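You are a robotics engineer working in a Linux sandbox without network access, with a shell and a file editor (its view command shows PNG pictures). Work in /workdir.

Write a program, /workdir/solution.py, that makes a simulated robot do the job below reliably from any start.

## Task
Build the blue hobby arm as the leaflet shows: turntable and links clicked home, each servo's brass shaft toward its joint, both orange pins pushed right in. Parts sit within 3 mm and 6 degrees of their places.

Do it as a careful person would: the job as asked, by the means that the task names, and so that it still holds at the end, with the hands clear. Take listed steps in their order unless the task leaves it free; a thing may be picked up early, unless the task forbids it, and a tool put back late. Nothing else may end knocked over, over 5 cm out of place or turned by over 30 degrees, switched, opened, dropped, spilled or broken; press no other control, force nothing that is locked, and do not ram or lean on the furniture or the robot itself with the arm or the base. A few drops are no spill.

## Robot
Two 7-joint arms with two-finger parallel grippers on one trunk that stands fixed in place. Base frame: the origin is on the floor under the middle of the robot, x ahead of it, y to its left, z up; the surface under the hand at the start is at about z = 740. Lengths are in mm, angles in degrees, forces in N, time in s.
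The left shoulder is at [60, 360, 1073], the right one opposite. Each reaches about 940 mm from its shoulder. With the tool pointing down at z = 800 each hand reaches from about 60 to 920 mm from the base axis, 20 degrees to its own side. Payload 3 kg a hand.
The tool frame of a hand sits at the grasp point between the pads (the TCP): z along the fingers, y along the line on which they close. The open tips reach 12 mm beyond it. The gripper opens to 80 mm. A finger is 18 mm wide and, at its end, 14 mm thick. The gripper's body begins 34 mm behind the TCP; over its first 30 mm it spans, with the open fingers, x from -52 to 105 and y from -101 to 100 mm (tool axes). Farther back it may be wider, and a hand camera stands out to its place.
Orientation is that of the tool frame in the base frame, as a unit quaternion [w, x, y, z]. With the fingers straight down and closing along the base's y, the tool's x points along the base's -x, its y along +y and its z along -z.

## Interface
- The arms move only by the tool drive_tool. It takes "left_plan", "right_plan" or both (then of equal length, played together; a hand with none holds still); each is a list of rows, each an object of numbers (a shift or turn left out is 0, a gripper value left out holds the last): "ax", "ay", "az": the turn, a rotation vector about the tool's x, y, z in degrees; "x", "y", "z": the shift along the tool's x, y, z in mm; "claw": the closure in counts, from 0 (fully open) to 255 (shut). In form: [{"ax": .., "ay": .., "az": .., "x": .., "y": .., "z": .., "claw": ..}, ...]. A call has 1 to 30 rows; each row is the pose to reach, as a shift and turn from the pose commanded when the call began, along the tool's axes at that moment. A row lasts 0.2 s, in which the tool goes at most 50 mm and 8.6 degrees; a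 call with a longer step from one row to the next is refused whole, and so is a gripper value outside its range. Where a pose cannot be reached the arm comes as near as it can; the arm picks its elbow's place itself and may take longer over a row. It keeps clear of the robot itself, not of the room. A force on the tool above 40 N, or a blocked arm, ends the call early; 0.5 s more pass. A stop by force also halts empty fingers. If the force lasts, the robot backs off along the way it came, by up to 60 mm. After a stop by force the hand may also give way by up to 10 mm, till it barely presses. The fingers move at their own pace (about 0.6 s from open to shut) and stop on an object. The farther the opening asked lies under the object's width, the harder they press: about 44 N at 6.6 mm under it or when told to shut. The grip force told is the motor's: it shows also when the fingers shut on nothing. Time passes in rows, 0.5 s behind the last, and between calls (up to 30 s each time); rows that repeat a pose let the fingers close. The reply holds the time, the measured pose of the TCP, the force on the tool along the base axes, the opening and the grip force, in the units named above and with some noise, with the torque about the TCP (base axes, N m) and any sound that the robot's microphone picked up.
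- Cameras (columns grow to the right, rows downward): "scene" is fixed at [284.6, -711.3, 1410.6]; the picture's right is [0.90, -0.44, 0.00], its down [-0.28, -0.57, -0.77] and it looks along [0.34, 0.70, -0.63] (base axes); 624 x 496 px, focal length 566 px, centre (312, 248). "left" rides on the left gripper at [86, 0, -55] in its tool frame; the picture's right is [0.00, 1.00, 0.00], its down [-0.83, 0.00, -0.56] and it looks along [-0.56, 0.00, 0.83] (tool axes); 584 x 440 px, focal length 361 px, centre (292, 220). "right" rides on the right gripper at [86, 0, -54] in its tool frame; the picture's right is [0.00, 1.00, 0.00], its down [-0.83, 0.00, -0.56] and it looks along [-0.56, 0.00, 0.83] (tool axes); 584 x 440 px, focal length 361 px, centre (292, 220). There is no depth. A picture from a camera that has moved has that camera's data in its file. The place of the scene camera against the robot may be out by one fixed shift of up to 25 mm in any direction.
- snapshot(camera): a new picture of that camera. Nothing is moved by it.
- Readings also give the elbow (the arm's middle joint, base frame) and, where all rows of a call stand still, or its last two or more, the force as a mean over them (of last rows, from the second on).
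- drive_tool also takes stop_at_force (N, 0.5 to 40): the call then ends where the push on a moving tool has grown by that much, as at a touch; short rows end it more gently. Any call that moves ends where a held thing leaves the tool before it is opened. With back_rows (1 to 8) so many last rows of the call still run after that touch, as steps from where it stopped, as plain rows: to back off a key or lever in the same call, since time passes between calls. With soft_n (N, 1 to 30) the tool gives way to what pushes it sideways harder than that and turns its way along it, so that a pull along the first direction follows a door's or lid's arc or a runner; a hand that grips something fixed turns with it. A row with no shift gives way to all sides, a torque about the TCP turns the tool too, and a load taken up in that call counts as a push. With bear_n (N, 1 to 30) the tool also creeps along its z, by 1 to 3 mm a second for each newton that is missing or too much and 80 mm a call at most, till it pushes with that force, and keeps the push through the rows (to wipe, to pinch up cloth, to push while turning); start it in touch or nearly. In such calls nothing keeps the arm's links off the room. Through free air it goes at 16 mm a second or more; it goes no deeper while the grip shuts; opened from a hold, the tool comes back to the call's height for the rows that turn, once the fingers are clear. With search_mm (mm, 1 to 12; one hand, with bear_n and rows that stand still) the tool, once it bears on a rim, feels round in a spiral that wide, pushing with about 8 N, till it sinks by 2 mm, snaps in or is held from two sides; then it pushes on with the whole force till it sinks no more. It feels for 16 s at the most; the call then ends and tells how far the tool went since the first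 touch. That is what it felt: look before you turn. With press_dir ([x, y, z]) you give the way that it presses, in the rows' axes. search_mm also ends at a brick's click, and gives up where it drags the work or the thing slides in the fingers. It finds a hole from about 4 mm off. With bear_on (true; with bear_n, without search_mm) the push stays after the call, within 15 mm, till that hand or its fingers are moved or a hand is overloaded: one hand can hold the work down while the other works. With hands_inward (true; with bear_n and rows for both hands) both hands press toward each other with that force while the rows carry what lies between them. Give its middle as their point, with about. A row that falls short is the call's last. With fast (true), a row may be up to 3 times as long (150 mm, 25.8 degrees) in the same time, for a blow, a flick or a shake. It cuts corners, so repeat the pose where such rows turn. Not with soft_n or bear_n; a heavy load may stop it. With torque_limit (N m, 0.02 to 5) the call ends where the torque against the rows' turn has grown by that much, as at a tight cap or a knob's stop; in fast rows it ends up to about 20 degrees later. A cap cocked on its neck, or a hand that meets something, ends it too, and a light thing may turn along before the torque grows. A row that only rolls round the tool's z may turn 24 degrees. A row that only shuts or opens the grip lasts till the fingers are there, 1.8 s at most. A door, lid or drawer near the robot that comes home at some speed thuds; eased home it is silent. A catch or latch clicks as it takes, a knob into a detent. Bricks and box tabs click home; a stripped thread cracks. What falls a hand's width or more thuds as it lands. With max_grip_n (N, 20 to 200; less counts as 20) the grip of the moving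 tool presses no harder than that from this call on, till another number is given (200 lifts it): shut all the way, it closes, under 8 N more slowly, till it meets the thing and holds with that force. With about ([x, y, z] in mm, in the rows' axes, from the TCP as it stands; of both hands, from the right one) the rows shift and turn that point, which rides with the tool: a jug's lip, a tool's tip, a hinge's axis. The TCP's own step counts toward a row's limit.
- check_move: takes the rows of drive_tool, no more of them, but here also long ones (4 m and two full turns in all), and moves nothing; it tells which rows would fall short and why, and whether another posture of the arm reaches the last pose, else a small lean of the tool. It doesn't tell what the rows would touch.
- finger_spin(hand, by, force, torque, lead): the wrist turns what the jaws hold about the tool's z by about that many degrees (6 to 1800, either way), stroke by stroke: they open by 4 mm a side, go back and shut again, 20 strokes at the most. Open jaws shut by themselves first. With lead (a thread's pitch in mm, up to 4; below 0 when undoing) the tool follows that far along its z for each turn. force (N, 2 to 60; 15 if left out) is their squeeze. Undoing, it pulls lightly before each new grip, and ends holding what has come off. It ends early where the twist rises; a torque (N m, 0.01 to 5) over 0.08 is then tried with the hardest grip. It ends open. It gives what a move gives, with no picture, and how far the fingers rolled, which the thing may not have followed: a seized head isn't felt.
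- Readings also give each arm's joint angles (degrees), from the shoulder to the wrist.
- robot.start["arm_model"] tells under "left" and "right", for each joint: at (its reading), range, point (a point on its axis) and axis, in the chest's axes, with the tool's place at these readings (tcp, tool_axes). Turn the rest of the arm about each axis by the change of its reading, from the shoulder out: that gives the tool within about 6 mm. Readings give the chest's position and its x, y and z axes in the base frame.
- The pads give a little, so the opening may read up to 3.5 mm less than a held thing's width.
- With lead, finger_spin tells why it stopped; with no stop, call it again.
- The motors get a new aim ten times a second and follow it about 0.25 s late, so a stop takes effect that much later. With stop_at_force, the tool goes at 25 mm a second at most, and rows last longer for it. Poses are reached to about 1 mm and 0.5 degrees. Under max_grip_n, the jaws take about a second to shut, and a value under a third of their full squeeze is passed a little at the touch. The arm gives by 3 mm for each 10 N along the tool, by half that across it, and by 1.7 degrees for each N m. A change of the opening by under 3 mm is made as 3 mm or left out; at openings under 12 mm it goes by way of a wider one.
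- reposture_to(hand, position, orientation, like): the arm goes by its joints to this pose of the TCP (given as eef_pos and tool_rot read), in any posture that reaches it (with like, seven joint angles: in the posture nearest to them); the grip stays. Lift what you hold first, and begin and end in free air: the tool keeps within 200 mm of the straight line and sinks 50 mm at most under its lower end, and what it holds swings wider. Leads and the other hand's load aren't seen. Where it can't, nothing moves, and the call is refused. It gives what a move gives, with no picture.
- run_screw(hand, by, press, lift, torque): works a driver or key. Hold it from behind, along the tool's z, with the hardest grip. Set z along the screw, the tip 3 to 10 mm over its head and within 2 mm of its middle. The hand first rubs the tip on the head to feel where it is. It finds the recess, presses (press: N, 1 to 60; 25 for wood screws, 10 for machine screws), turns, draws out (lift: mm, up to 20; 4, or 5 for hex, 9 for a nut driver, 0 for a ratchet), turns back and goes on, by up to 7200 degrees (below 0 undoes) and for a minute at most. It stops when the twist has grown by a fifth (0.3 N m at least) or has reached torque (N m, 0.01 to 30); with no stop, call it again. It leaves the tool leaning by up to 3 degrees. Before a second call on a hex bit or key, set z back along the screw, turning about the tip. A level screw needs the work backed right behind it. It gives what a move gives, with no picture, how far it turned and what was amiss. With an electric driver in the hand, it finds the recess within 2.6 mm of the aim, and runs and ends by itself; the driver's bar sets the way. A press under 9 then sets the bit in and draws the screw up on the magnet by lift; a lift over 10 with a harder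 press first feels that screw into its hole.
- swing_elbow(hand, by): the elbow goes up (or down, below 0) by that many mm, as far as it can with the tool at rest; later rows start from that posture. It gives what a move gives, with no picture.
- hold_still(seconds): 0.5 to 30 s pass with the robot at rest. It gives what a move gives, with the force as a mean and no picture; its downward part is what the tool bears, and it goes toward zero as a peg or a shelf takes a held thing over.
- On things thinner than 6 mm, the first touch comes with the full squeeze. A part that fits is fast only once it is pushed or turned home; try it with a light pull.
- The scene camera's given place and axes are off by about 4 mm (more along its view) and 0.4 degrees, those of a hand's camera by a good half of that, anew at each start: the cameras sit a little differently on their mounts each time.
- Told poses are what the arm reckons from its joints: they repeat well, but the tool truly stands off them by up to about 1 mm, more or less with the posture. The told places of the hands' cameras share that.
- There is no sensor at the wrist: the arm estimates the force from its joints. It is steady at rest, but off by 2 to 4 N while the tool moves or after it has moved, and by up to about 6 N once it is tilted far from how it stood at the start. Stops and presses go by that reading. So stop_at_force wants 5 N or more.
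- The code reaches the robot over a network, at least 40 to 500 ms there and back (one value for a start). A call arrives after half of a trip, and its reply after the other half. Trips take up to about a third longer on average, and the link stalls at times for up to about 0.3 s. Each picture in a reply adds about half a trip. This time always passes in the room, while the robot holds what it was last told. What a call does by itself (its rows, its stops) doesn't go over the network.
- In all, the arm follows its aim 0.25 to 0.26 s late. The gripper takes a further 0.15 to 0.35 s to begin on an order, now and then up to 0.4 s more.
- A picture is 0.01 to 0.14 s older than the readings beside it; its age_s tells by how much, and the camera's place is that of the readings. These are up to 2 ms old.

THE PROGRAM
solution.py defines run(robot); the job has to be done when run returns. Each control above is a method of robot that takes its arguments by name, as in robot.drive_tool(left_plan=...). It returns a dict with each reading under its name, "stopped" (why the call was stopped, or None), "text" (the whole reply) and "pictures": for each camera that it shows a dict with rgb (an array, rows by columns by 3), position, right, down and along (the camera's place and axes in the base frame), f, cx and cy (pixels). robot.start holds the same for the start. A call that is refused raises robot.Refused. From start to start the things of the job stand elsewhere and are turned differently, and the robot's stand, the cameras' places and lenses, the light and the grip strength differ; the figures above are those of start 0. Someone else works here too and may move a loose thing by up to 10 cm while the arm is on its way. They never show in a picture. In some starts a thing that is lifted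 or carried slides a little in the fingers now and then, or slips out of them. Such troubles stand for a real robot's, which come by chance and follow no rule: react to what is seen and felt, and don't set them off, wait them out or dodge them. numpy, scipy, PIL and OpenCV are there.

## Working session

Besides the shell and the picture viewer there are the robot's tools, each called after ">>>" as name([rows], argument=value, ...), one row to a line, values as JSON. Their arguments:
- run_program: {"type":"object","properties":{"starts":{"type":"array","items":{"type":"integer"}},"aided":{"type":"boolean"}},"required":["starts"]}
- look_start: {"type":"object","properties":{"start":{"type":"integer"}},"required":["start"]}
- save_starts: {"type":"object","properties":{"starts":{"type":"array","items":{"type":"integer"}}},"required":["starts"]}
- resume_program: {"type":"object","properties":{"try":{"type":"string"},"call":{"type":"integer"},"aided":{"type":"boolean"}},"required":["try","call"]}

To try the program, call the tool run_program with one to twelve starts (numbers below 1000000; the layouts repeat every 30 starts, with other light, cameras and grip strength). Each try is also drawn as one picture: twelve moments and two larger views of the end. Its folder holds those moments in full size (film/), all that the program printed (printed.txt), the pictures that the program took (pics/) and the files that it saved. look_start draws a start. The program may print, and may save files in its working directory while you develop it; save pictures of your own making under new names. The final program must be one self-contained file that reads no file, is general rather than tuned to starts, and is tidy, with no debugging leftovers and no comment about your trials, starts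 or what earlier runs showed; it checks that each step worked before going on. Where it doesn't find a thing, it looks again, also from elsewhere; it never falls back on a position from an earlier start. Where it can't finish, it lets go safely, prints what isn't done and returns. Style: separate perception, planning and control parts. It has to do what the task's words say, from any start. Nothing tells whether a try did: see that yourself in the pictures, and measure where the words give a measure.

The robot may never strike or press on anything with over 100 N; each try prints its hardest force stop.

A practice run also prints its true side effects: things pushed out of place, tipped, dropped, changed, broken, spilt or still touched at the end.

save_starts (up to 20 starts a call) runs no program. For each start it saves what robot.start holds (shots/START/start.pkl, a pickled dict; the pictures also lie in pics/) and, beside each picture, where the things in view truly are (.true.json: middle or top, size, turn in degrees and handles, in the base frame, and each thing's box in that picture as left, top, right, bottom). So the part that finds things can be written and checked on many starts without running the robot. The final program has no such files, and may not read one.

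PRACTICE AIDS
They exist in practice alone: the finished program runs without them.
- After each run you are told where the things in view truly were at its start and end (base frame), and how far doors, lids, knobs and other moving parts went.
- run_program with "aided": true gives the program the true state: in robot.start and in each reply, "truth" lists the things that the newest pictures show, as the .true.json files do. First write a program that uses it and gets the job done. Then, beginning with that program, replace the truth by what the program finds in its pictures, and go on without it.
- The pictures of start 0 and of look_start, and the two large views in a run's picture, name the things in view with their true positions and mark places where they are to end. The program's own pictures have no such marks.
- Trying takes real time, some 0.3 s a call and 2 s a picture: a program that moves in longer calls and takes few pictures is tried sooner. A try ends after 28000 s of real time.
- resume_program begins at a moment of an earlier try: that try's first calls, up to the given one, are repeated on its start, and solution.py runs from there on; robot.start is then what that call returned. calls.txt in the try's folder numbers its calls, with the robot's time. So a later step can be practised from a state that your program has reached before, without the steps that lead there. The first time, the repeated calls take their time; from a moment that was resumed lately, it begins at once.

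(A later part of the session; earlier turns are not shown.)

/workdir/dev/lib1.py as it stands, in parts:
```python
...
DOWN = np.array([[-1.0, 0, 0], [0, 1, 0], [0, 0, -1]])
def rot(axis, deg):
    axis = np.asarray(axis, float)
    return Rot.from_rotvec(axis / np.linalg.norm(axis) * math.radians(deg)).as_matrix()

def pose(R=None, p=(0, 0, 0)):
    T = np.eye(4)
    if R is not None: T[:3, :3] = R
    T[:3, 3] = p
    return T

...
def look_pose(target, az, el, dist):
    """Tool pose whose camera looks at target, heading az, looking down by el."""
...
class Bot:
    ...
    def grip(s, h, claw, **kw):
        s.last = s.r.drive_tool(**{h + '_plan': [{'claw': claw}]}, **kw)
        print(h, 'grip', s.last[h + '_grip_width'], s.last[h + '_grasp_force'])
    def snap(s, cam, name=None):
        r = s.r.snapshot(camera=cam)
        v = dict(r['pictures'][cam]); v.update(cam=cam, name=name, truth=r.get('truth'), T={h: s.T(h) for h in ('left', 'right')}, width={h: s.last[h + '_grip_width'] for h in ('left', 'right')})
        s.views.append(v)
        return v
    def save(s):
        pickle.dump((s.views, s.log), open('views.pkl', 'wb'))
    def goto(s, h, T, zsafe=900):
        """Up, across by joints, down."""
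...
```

View /workdir/m.png

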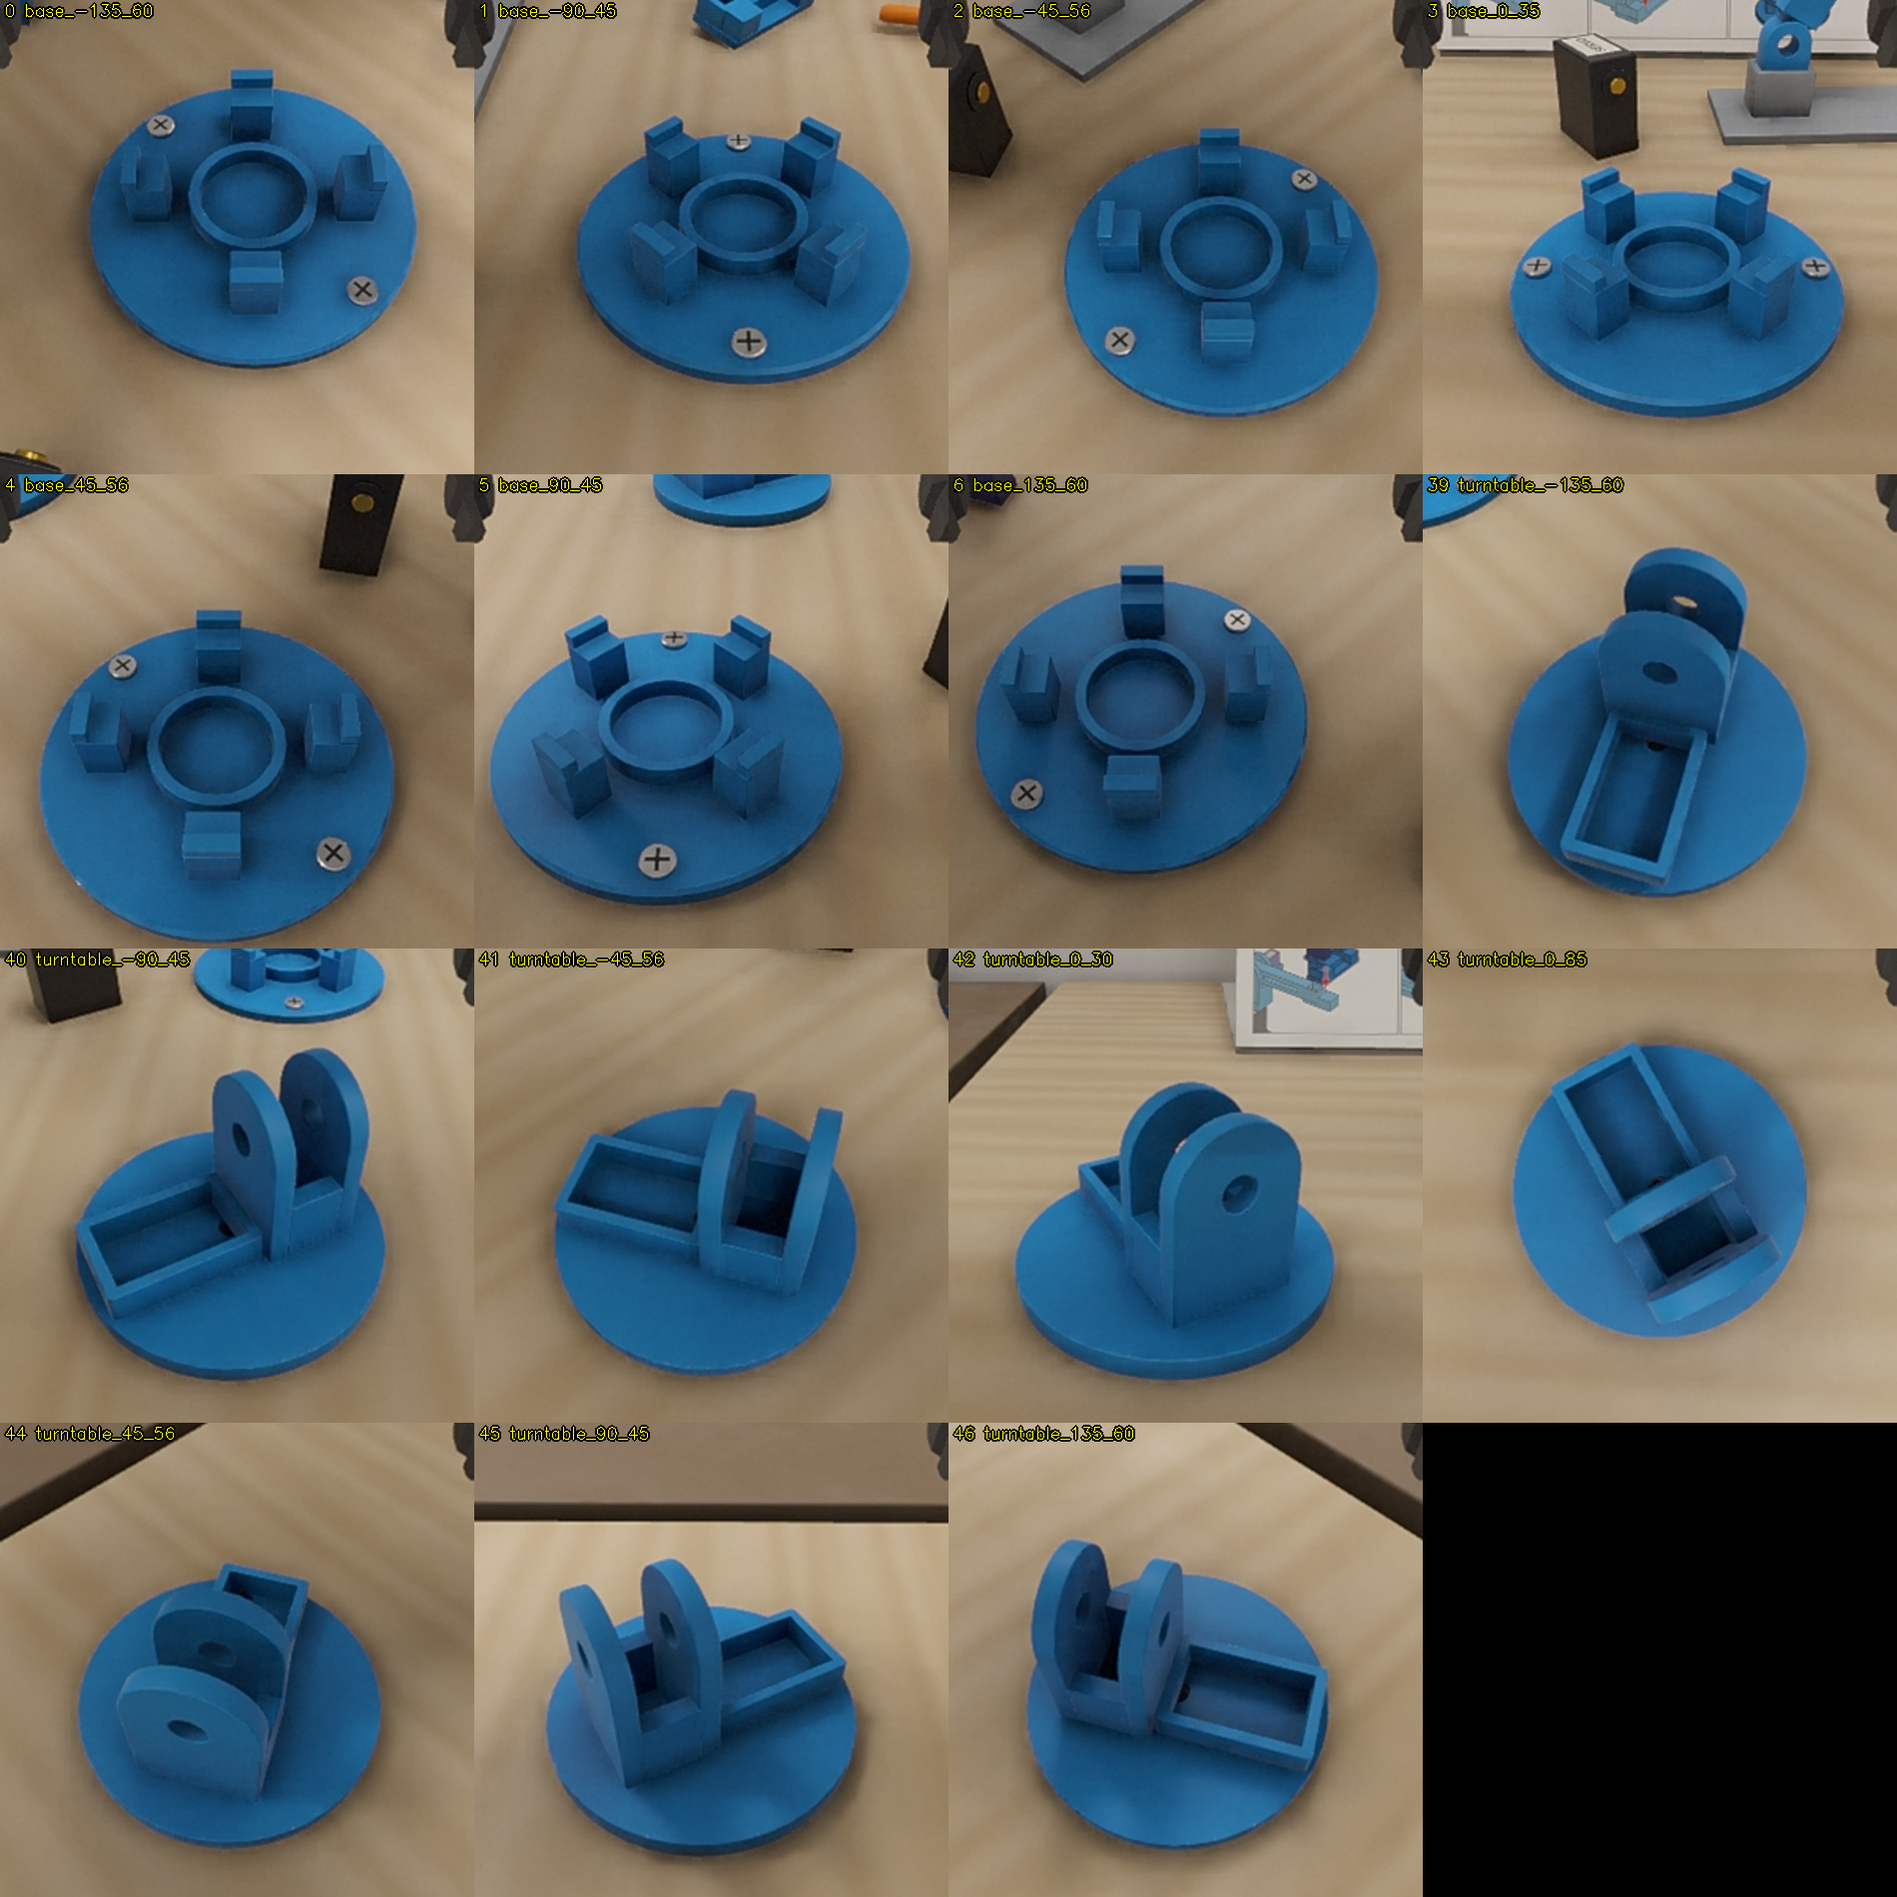

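View /workdir/m2.png

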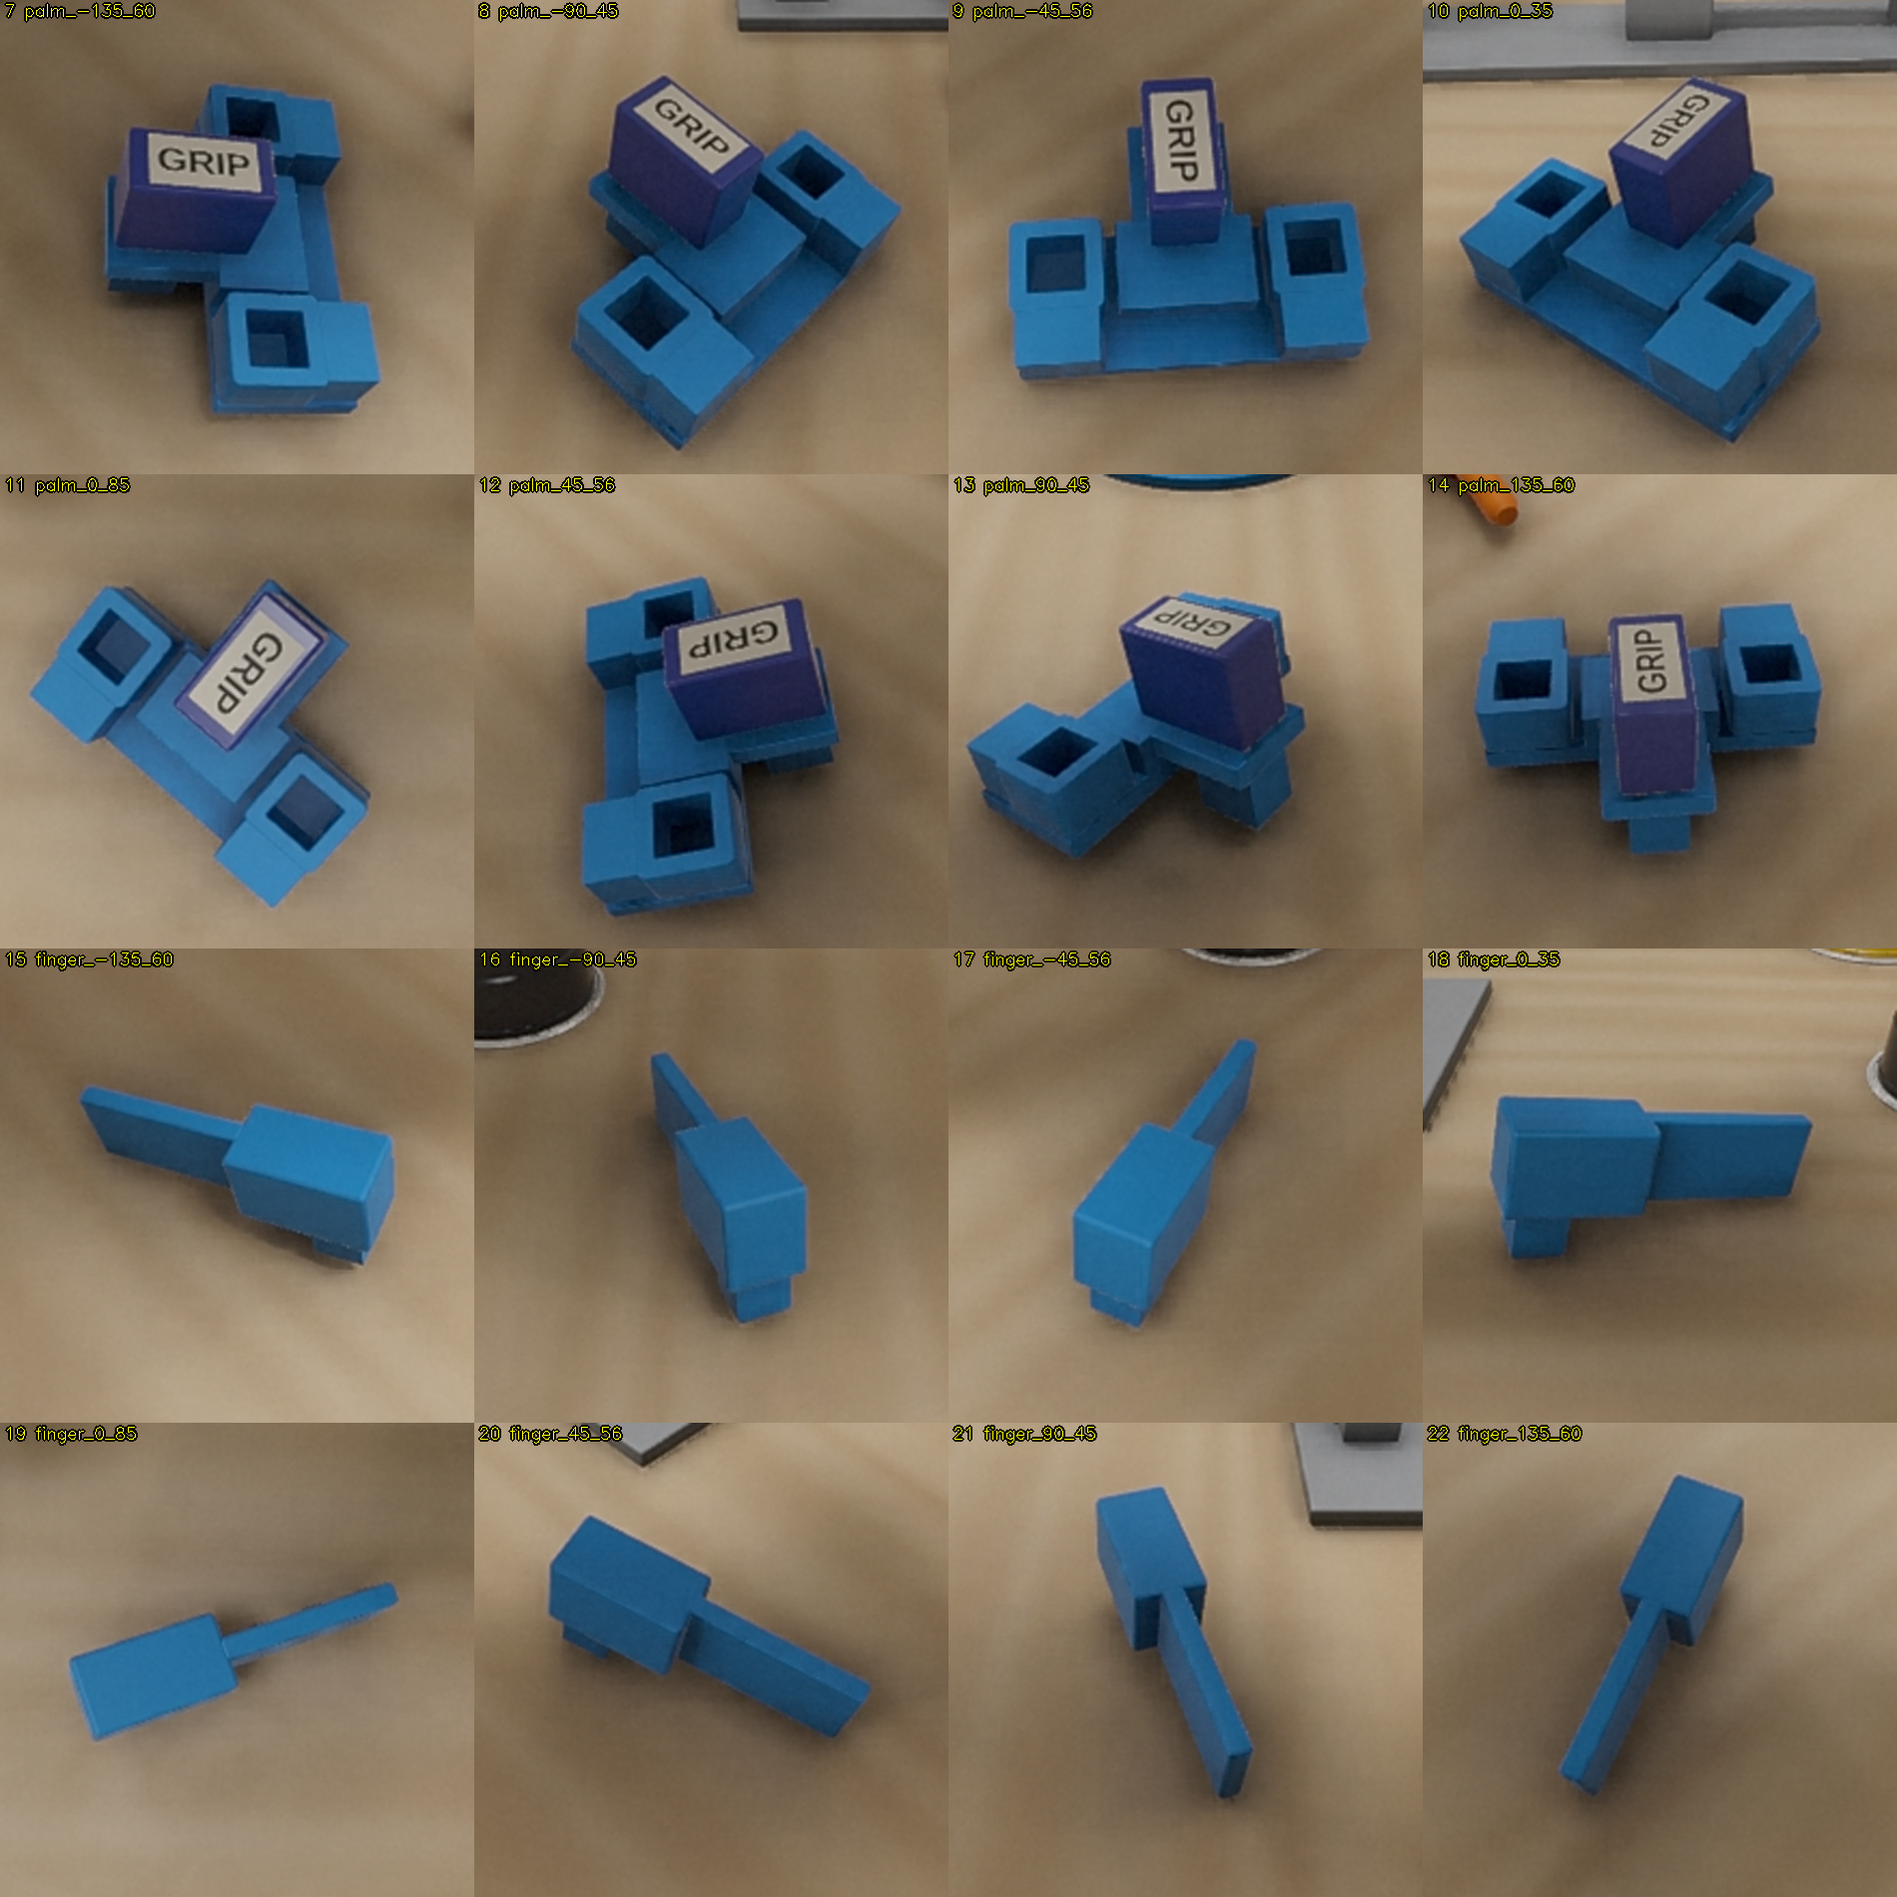

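View /workdir/m3.png

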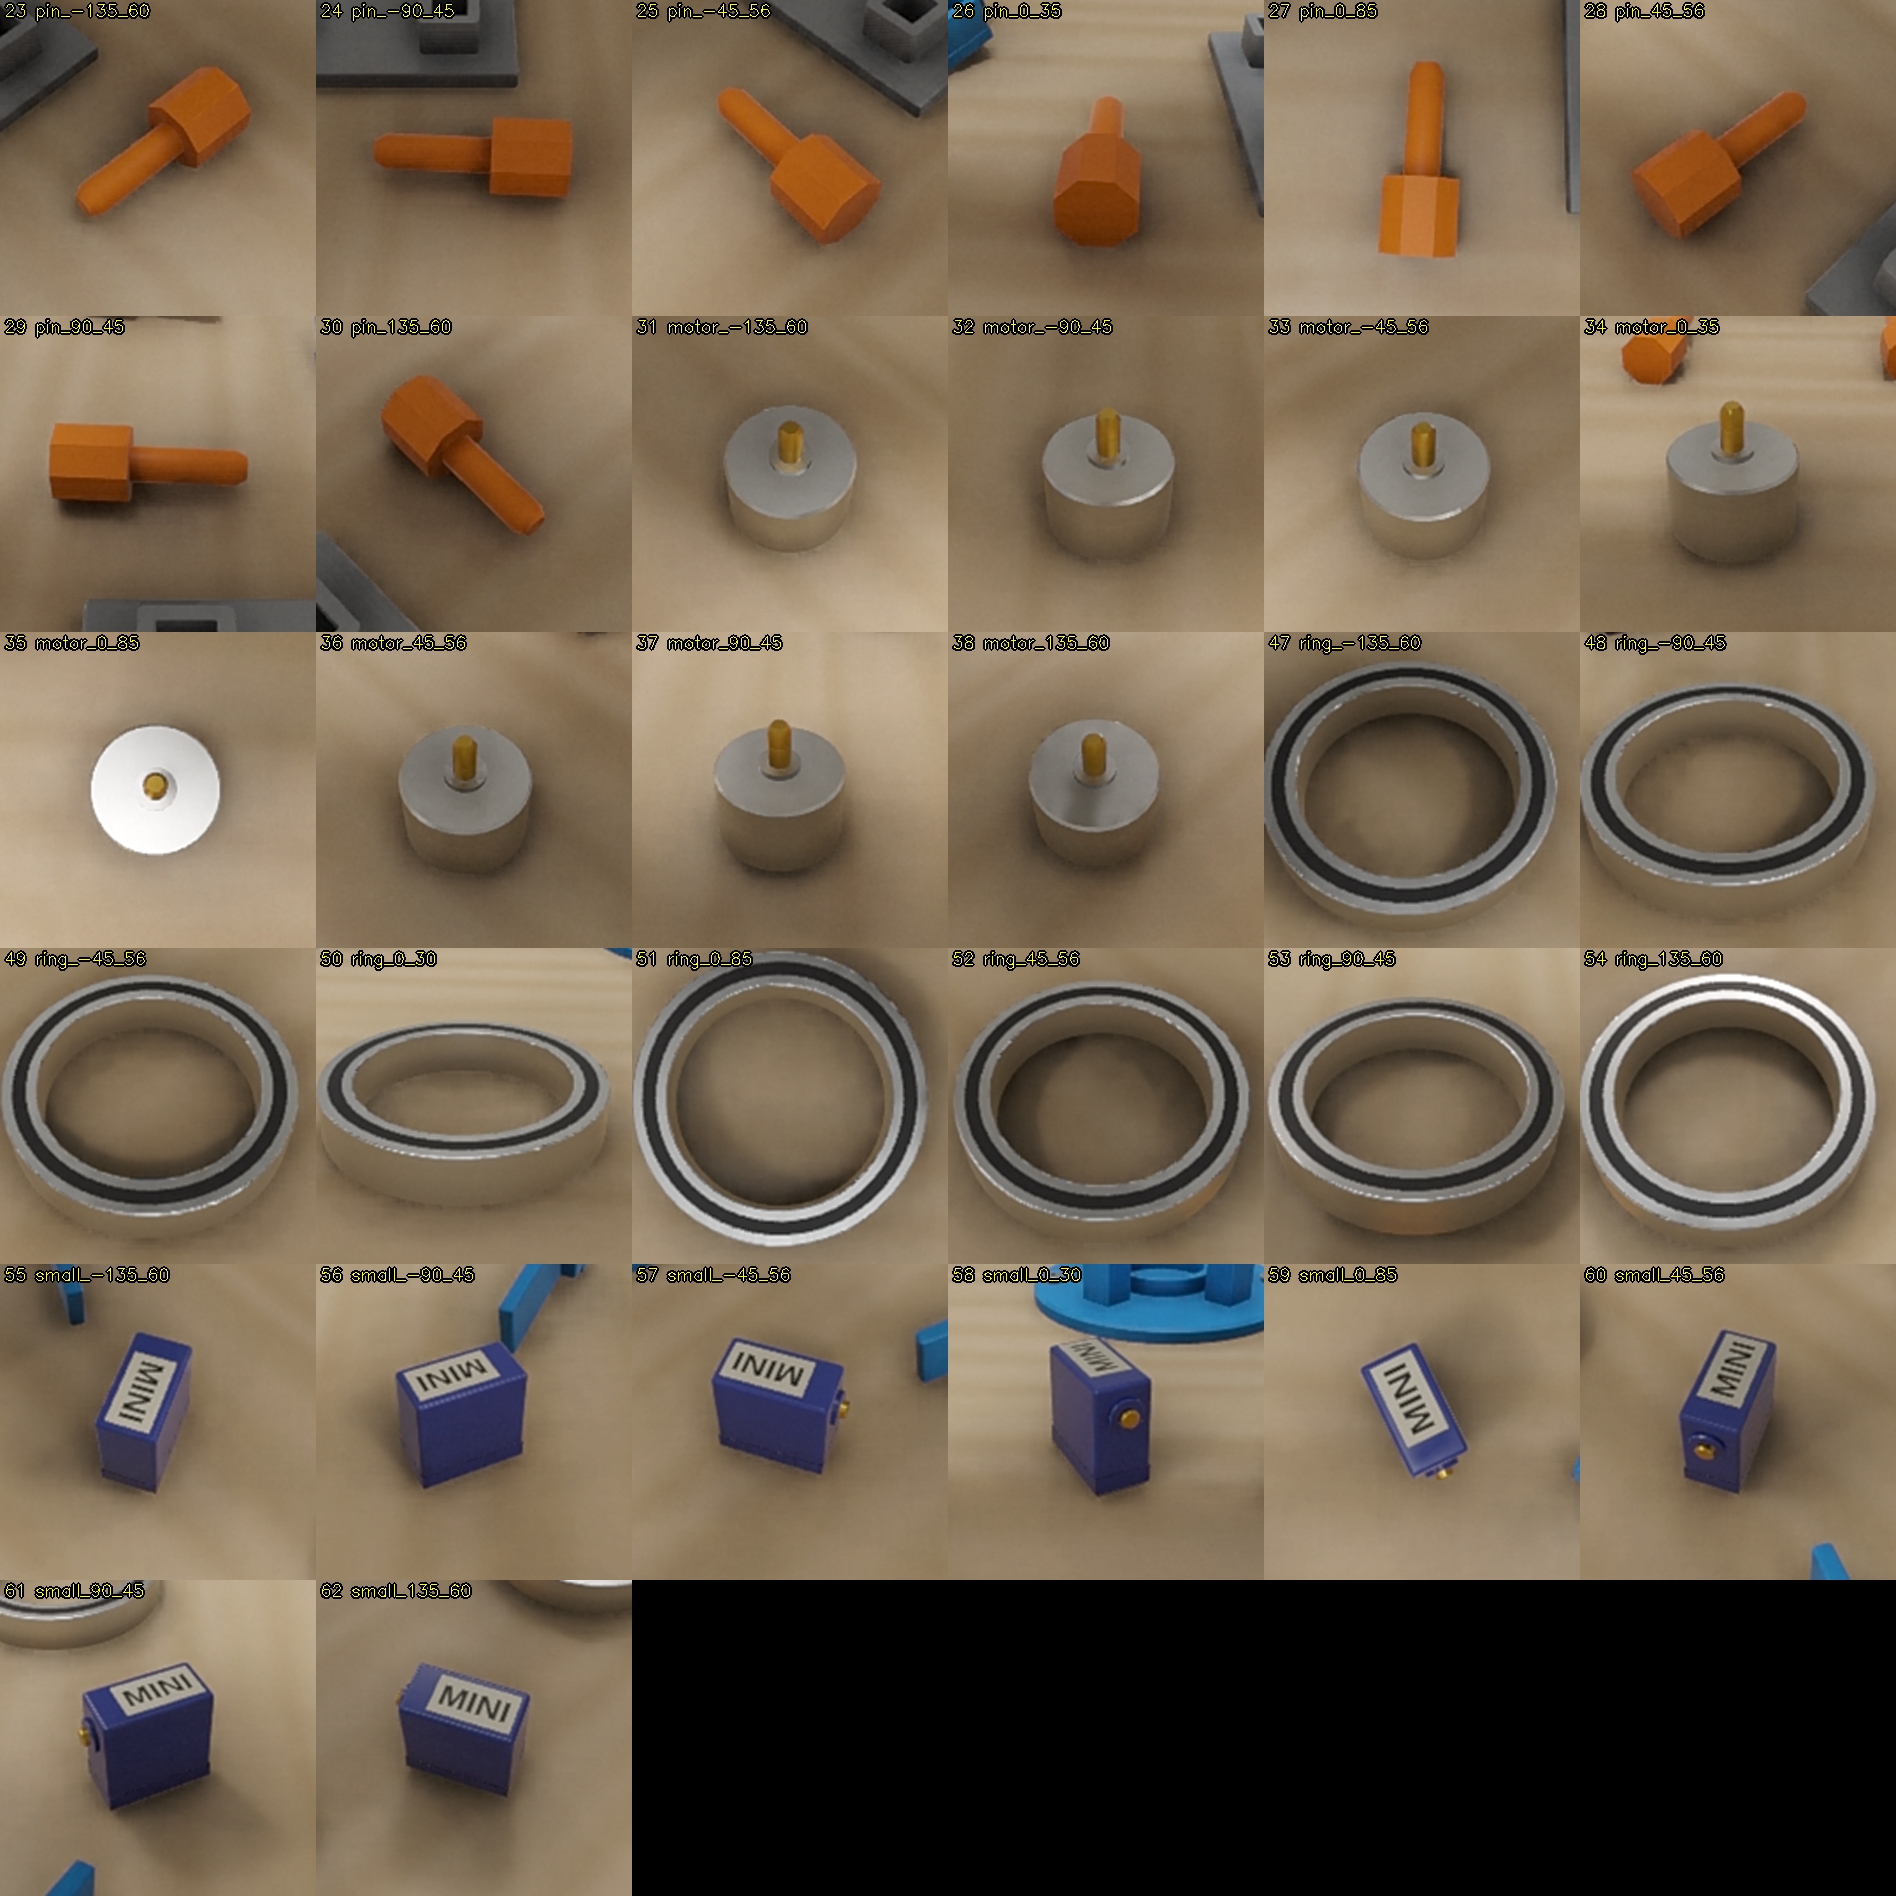

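```bash
cd /workdir; cat dev/lib1.py > solution.py; cat >> solution.py <<'EOF'

def run(robot):
    b = Bot(robot)
    truth = {t['name']: t for t in robot.start['truth']}
    upright = truth['upper arm link']['tilt'] < 10
    b.goto('left', pose(DOWN, [400, 450, 1050]))
    U = np.array(truth['upper arm link']['centre']); F = np.array(truth['forearm link']['centre']); S = np.array(truth['large servo']['centre'])
    if upright:
        jobs = [('right', 'upper', U + [0, 0, 35], [(-60, 45, 170), (0, 20, 170), (0, 45, 170), (40, 30, 170), (90, 40, 170), (90, 65, 160), (110, 56, 170), (45, 75, 160)], 960),
                ('right', 'upperlow', U + [0, 0, -20], [(0, 25, 190), (30, 30, 190)], 930),
                ('right', 'fore', F, [(0, 30, 170), (0, 60, 165), (45, 45, 160), (90, 45, 170), (120, 60, 170), (70, 75, 170)], 920),
                ('right', 'stand', [750, -290, 750], [(0, 40, 170), (0, 70, 160), (90, 50, 160)], 900),
                ('right', 'fstand', [565, -255, 750], [(0, 40, 170), (0, 80, 160), (90, 50, 160), (-90, 50, 160)], 900),
                ('left', 'upper', U + [0, 0, 35], [(-90, 35, 170), (-90, 65, 170), (-120, 45, 170), (-135, 56, 170), (-45, 25, 170)], 960),
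                ('left', 'large', S, [(-135, 56, 160), (-90, 45, 170), (-45, 56, 150), (0, 35, 150), (-45, 80, 160), (30, 45, 150)], 950)]
    else:
        vs = [(-135, 60, 180), (-90, 50, 175), (-45, 56, 170), (0, 30, 170), (0, 56, 165), (0, 80, 165), (45, 56, 170), (90, 45, 170), (135, 60, 175)]
        jobs = [('right', 'lyupper', U, vs, 870), ('right', 'lyfore', F, vs, 870), ('right', 'lylarge', S, [(a, e, 145) for a, e, d in vs], 870)]
    cur = 'right'
    for h, name, c, vs, zs in jobs:
        if h != cur:
            b.goto(cur, pose(DOWN, [400, -450, 1050])); cur = h
        for az, el, d in vs:
            if b.goto(h, look_pose(c, az, el, d), zs): b.snap(h, f'{name}_{az}_{el}')
            else: print('skip', name, az, el)
    if upright:
        # the right hand as the left camera sees it
        b.goto('left', look_pose([500, 0, 1000], -90, 10, 260), 1000)
        for k, (R, p) in enumerate([(DOWN, [500, 0, 960]), (rot([0,0,1], 90) @ DOWN, [500, -20, 960]), (rot([0,0,1], -90) @ DOWN, [500, -20, 960]), (rot([0,0,1], 45) @ DOWN, [500, -10, 960]),
                                    (rot([1,0,0], 80) @ DOWN, [500, 30, 1000]), (rot([1,0,0], 45) @ rot([0,0,1], 90) @ DOWN, [500, 30, 1000])]):
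            if b.goto('right', pose(R, p), 960): b.snap('left', f'hand_{k}')
        b.goto('left', look_pose([500, 0, 1000], -90, 10, 150), 1000)
        for k, (R, p) in enumerate([(DOWN, [500, -60, 1000]), (rot([0,0,1], 90) @ DOWN, [500, -10, 1000]), (rot([1,0,0], 70) @ DOWN, [500, -10, 1000])]):
            if b.goto('right', pose(R, p), 960): b.snap('left', f'tips_{k}')
            if k:
                b.grip('right', 200); b.snap('left', f'tips_{k}c'); b.snap('right', f'own_{k}c'); b.grip('right', 0)
    b.save()
EOF
```

```text
(no output)
```

>>> run_program(starts=[25,29,27], aided=true)

```text
start 25: the program ran to its end; ended at 196 s after 98 calls; force stops 1, the hardest at 46 N; side effects: none; picture: runs/007_start25/film.png
truly, at the start (base frame, mm): base motor middle [447.0, -136.0, 755.0], turned 140.0 degrees; ring bearing middle [483.0, 111.0, 745.0], turned 131.0 degrees; large servo middle [716.0, 46.0, 760.0], turned -57.0 degrees; small servo middle [510.0, 37.0, 752.0], turned -64.0 degrees; gripper palm middle [614.0, -132.0, 756.0], turned 140.0 degrees; gripper finger middle [493.0, -335.0, 749.0], turned -70.0 degrees; gripper finger middle [487.0, -22.0, 749.0], turned 63.0 degrees; joint pin middle [535.0, -113.0, 748.0], turned -103.0 degrees; joint pin middle [535.0, -192.0, 748.0], turned -93.0 degrees; turntable middle [646.0, 182.0, 766.0], turned -61.0 degrees; upper arm link middle [757.0, -50.0, 812.0], turned -87.0 degrees; forearm link middle [749.0, -182.0, 764.0], turned -87.0 degrees; finger stand middle [565.0, -255.0, 747.0], turned -90.0 degrees; target cup middle [545.0, -410.0, 762.0], turned 90.0 degrees; target cup middle [655.0, -410.0, 762.0], turned 90.0 degrees; screw pack middle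 [555.0, 445.0, 748.0], turned -98.0 degrees
truly, at the end (base frame, mm): base motor middle [447.0, -136.0, 755.0], turned 140.0 degrees; ring bearing middle [483.0, 111.0, 745.0], turned 131.0 degrees; large servo middle [716.0, 46.0, 760.0], turned -57.0 degrees; gripper palm middle [614.0, -132.0, 756.0], turned 140.0 degrees; gripper finger middle [493.0, -335.0, 749.0], turned -70.0 degrees; gripper finger middle [487.0, -22.0, 749.0], turned 63.0 degrees; joint pin middle [535.0, -113.0, 748.0], turned -103.0 degrees; joint pin middle [535.0, -192.0, 748.0], turned -93.0 degrees; turntable middle [646.0, 182.0, 766.0], turned -61.0 degrees; upper arm link middle [757.0, -50.0, 812.0], turned -87.0 degrees; forearm link middle [749.0, -182.0, 764.0], turned -87.0 degrees; finger stand middle [565.0, -255.0, 747.0], turned -90.0 degrees; link stand middle [748.0, -165.0, 753.0], turned -87.0 degrees
truly, parts that move: white spares box right side turns from 90 (shut) to 0 (open) degrees: -0 at the start, -0 to -0 on the way, -0 at the end
skip upper 45 75
skip upper -90 65
skip upper -120 45
skip upper -135 56
skip large -45 80
right STOP stopped in row 9 (left hand): the force on the tool passed its limit at 46 N (the readings are from after the stop) (hand on the other arm); the commanded pose is now the measured one []
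right grip 16.7 0.1
right grip 79.4 0.1
right grip 17.1 0.1
right grip 79.4 0.1

start 29: the program ran to its end; ended at 128 s after 59 calls; force stops 0; side effects: none; picture: runs/007_start29/film.png
truly, at the start (base frame, mm): base motor middle [436.0, 48.0, 755.0], turned 37.0 degrees; ring bearing middle [441.0, -199.0, 745.0], turned -46.0 degrees; large servo middle [753.0, -4.0, 760.0], turned 44.0 degrees; small servo middle [522.0, -123.0, 752.0], turned -76.0 degrees; gripper palm middle [618.0, -429.0, 756.0], turned 112.0 degrees; gripper finger middle [331.0, -179.0, 749.0], turned -147.0 degrees; gripper finger middle [625.0, -263.0, 749.0], turned -66.0 degrees; joint pin middle [499.0, -80.0, 748.0], turned -118.0 degrees; joint pin middle [544.0, -180.0, 748.0], turned -96.0 degrees; turntable middle [647.0, 34.0, 766.0], turned 91.0 degrees; upper arm link middle [679.0, -75.0, 759.0], turned 102.0 degrees; forearm link middle [734.0, -148.0, 753.0], turned 153.0 degrees; finger stand middle [565.0, -355.0, 747.0], turned -90.0 degrees; target cup middle [545.0, -510.0, 762.0], turned 90.0 degrees; screw pack middle [555.0, 345.0, 748.0], turned -98.0 degrees; grease tin middle [675.0, 350.0, 748.0], turned -80.0 degrees
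truly, at the end (base frame, mm): base motor middle [436.0, 48.0, 755.0], turned 37.0 degrees; ring bearing middle [441.0, -199.0, 745.0], turned -46.0 degrees; large servo middle [753.0, -4.0, 760.0], turned 44.0 degrees; gripper palm middle [618.0, -429.0, 756.0], turned 112.0 degrees; gripper finger middle [625.0, -263.0, 749.0], turned -66.0 degrees; joint pin middle [499.0, -80.0, 748.0], turned -118.0 degrees; turntable middle [647.0, 34.0, 766.0], turned 91.0 degrees; upper arm link middle [679.0, -75.0, 759.0], turned 102.0 degrees; forearm link middle [734.0, -148.0, 753.0], turned 153.0 degrees; hobby arm leaflet middle [922.0, -111.0, 873.0], turned -90.0 degrees; link stand middle [735.0, -235.0, 753.0], turned -90.0 degrees; white spares box right front ear middle [519.0, 453.0, 741.0], turned to -0.0 degrees (shut 90.0, open 0.0); white spares box inner wall middle [461.0, 560.0, 741.0], turned to -0.0 degrees (shut 90.0, open 0.0); white spares box wall top middle [490.0, 560.0, 741.0], turned to -0.0 degrees (shut 90.0, open 0.0); white spares box front wall middle [519.0, 560.0, 741.0], turned to -0.0 degrees (shut 90.0, open 0.0); screw pack middle [555.0, 345.0, 748.0], turned -98.0 degrees
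truly, parts that move: white spares box right front ear turns from 90 (shut) to 0 (open) degrees: -0 at the start, -0 to -0 on the way, -0 at the end; white spares box inner wall turns from 90 (shut) to 0 (open) degrees: -0 at the start, -0 to -0 on the way, -0 at the end; white spares box wall top turns from 90 (shut) to 0 (open) degrees: -0 at the start, -0 to -0 on the way, -0 at the end; white spares box front wall turns from 90 (shut) to 0 (open) degrees: -0 at the start, -0 to -0 on the way, -0 at the end
skip lyfore 0 80
skip lylarge 0 80

start 27: the program ran to its end; ended at 116 s after 49 calls; force stops 0; side effects: none; picture: runs/007_start27/film.png
truly, at the start (base frame, mm): base motor middle [615.0, 213.0, 755.0], turned -37.0 degrees; ring bearing middle [492.0, 87.0, 745.0], turned -75.0 degrees; large servo middle [720.0, 138.0, 760.0], turned -3.0 degrees; small servo middle [528.0, -19.0, 752.0], turned -122.0 degrees; gripper palm middle [663.0, -329.0, 756.0], turned -68.0 degrees; gripper finger middle [474.0, -271.0, 749.0], turned 104.0 degrees; gripper finger middle [787.0, -229.0, 749.0], turned -91.0 degrees; joint pin middle [556.0, -58.0, 748.0], turned -92.0 degrees; joint pin middle [594.0, -175.0, 748.0], turned -70.0 degrees; turntable middle [516.0, 204.0, 766.0], turned 113.0 degrees; upper arm link middle [741.0, -22.0, 760.0], turned 160.0 degrees; forearm link middle [661.0, -198.0, 748.0], turned 85.0 degrees; screw pack middle [555.0, 445.0, 748.0], turned -98.0 degrees; finger stand middle [565.0, -255.0, 747.0], turned -90.0 degrees; grease tin middle [675.0, 450.0, 748.0], turned -80.0 degrees; target cup middle [655.0, -410.0, 762.0], turned 90.0 degrees
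truly, at the end (base frame, mm): base motor middle [615.0, 213.0, 755.0], turned -37.0 degrees; ring bearing middle [492.0, 87.0, 745.0], turned -75.0 degrees; large servo middle [720.0, 138.0, 760.0], turned -3.0 degrees; small servo middle [528.0, -19.0, 752.0], turned -122.0 degrees; gripper palm middle [663.0, -329.0, 756.0], turned -68.0 degrees; gripper finger middle [474.0, -271.0, 749.0], turned 104.0 degrees; gripper finger middle [787.0, -229.0, 749.0], turned -91.0 degrees; joint pin middle [556.0, -58.0, 748.0], turned -92.0 degrees; joint pin middle [594.0, -175.0, 748.0], turned -70.0 degrees; turntable middle [516.0, 204.0, 766.0], turned 113.0 degrees; upper arm link middle [741.0, -22.0, 760.0], turned 160.0 degrees; forearm link middle [661.0, -198.0, 748.0], turned 85.0 degrees; hobby arm leaflet middle [913.0, -51.0, 873.0], turned -91.0 degrees; link stand middle [735.0, -135.0, 753.0], turned -90.0 degrees; grease tin middle [675.0, 450.0, 748.0], turned -80.0 degrees; screw pack middle [555.0, 445.0, 748.0], turned -98.0 degrees
truly, parts that move: white spares box right front ear turns from 90 (shut) to 0 (open) degrees: -0 at the start, -0 to -0 on the way, -0 at the end
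skip lyupper 0 80
skip lylarge -90 50
skip lylarge -45 56
skip lylarge 0 56
skip lylarge 0 80
skip lylarge 45 56
skip lylarge 135 60
```

```bash
cd /workdir; ls runs
```

```text
003_start3
004_start0
005_start26
006_start25
007_start25
007_start27
007_start29
```

```bash
cd /workdir; python3 dev/sheet.py runs/007_start25 upper,fore 190 4 m.png;python3 dev/sheet.py runs/007_start25 stand,fstand,large,hand,tips,own 292 5 m2.png; python3 dev/sheet.py runs/007_start29 lyupper,lyfore 170 4 m3.png
```

```text
(no output)
```

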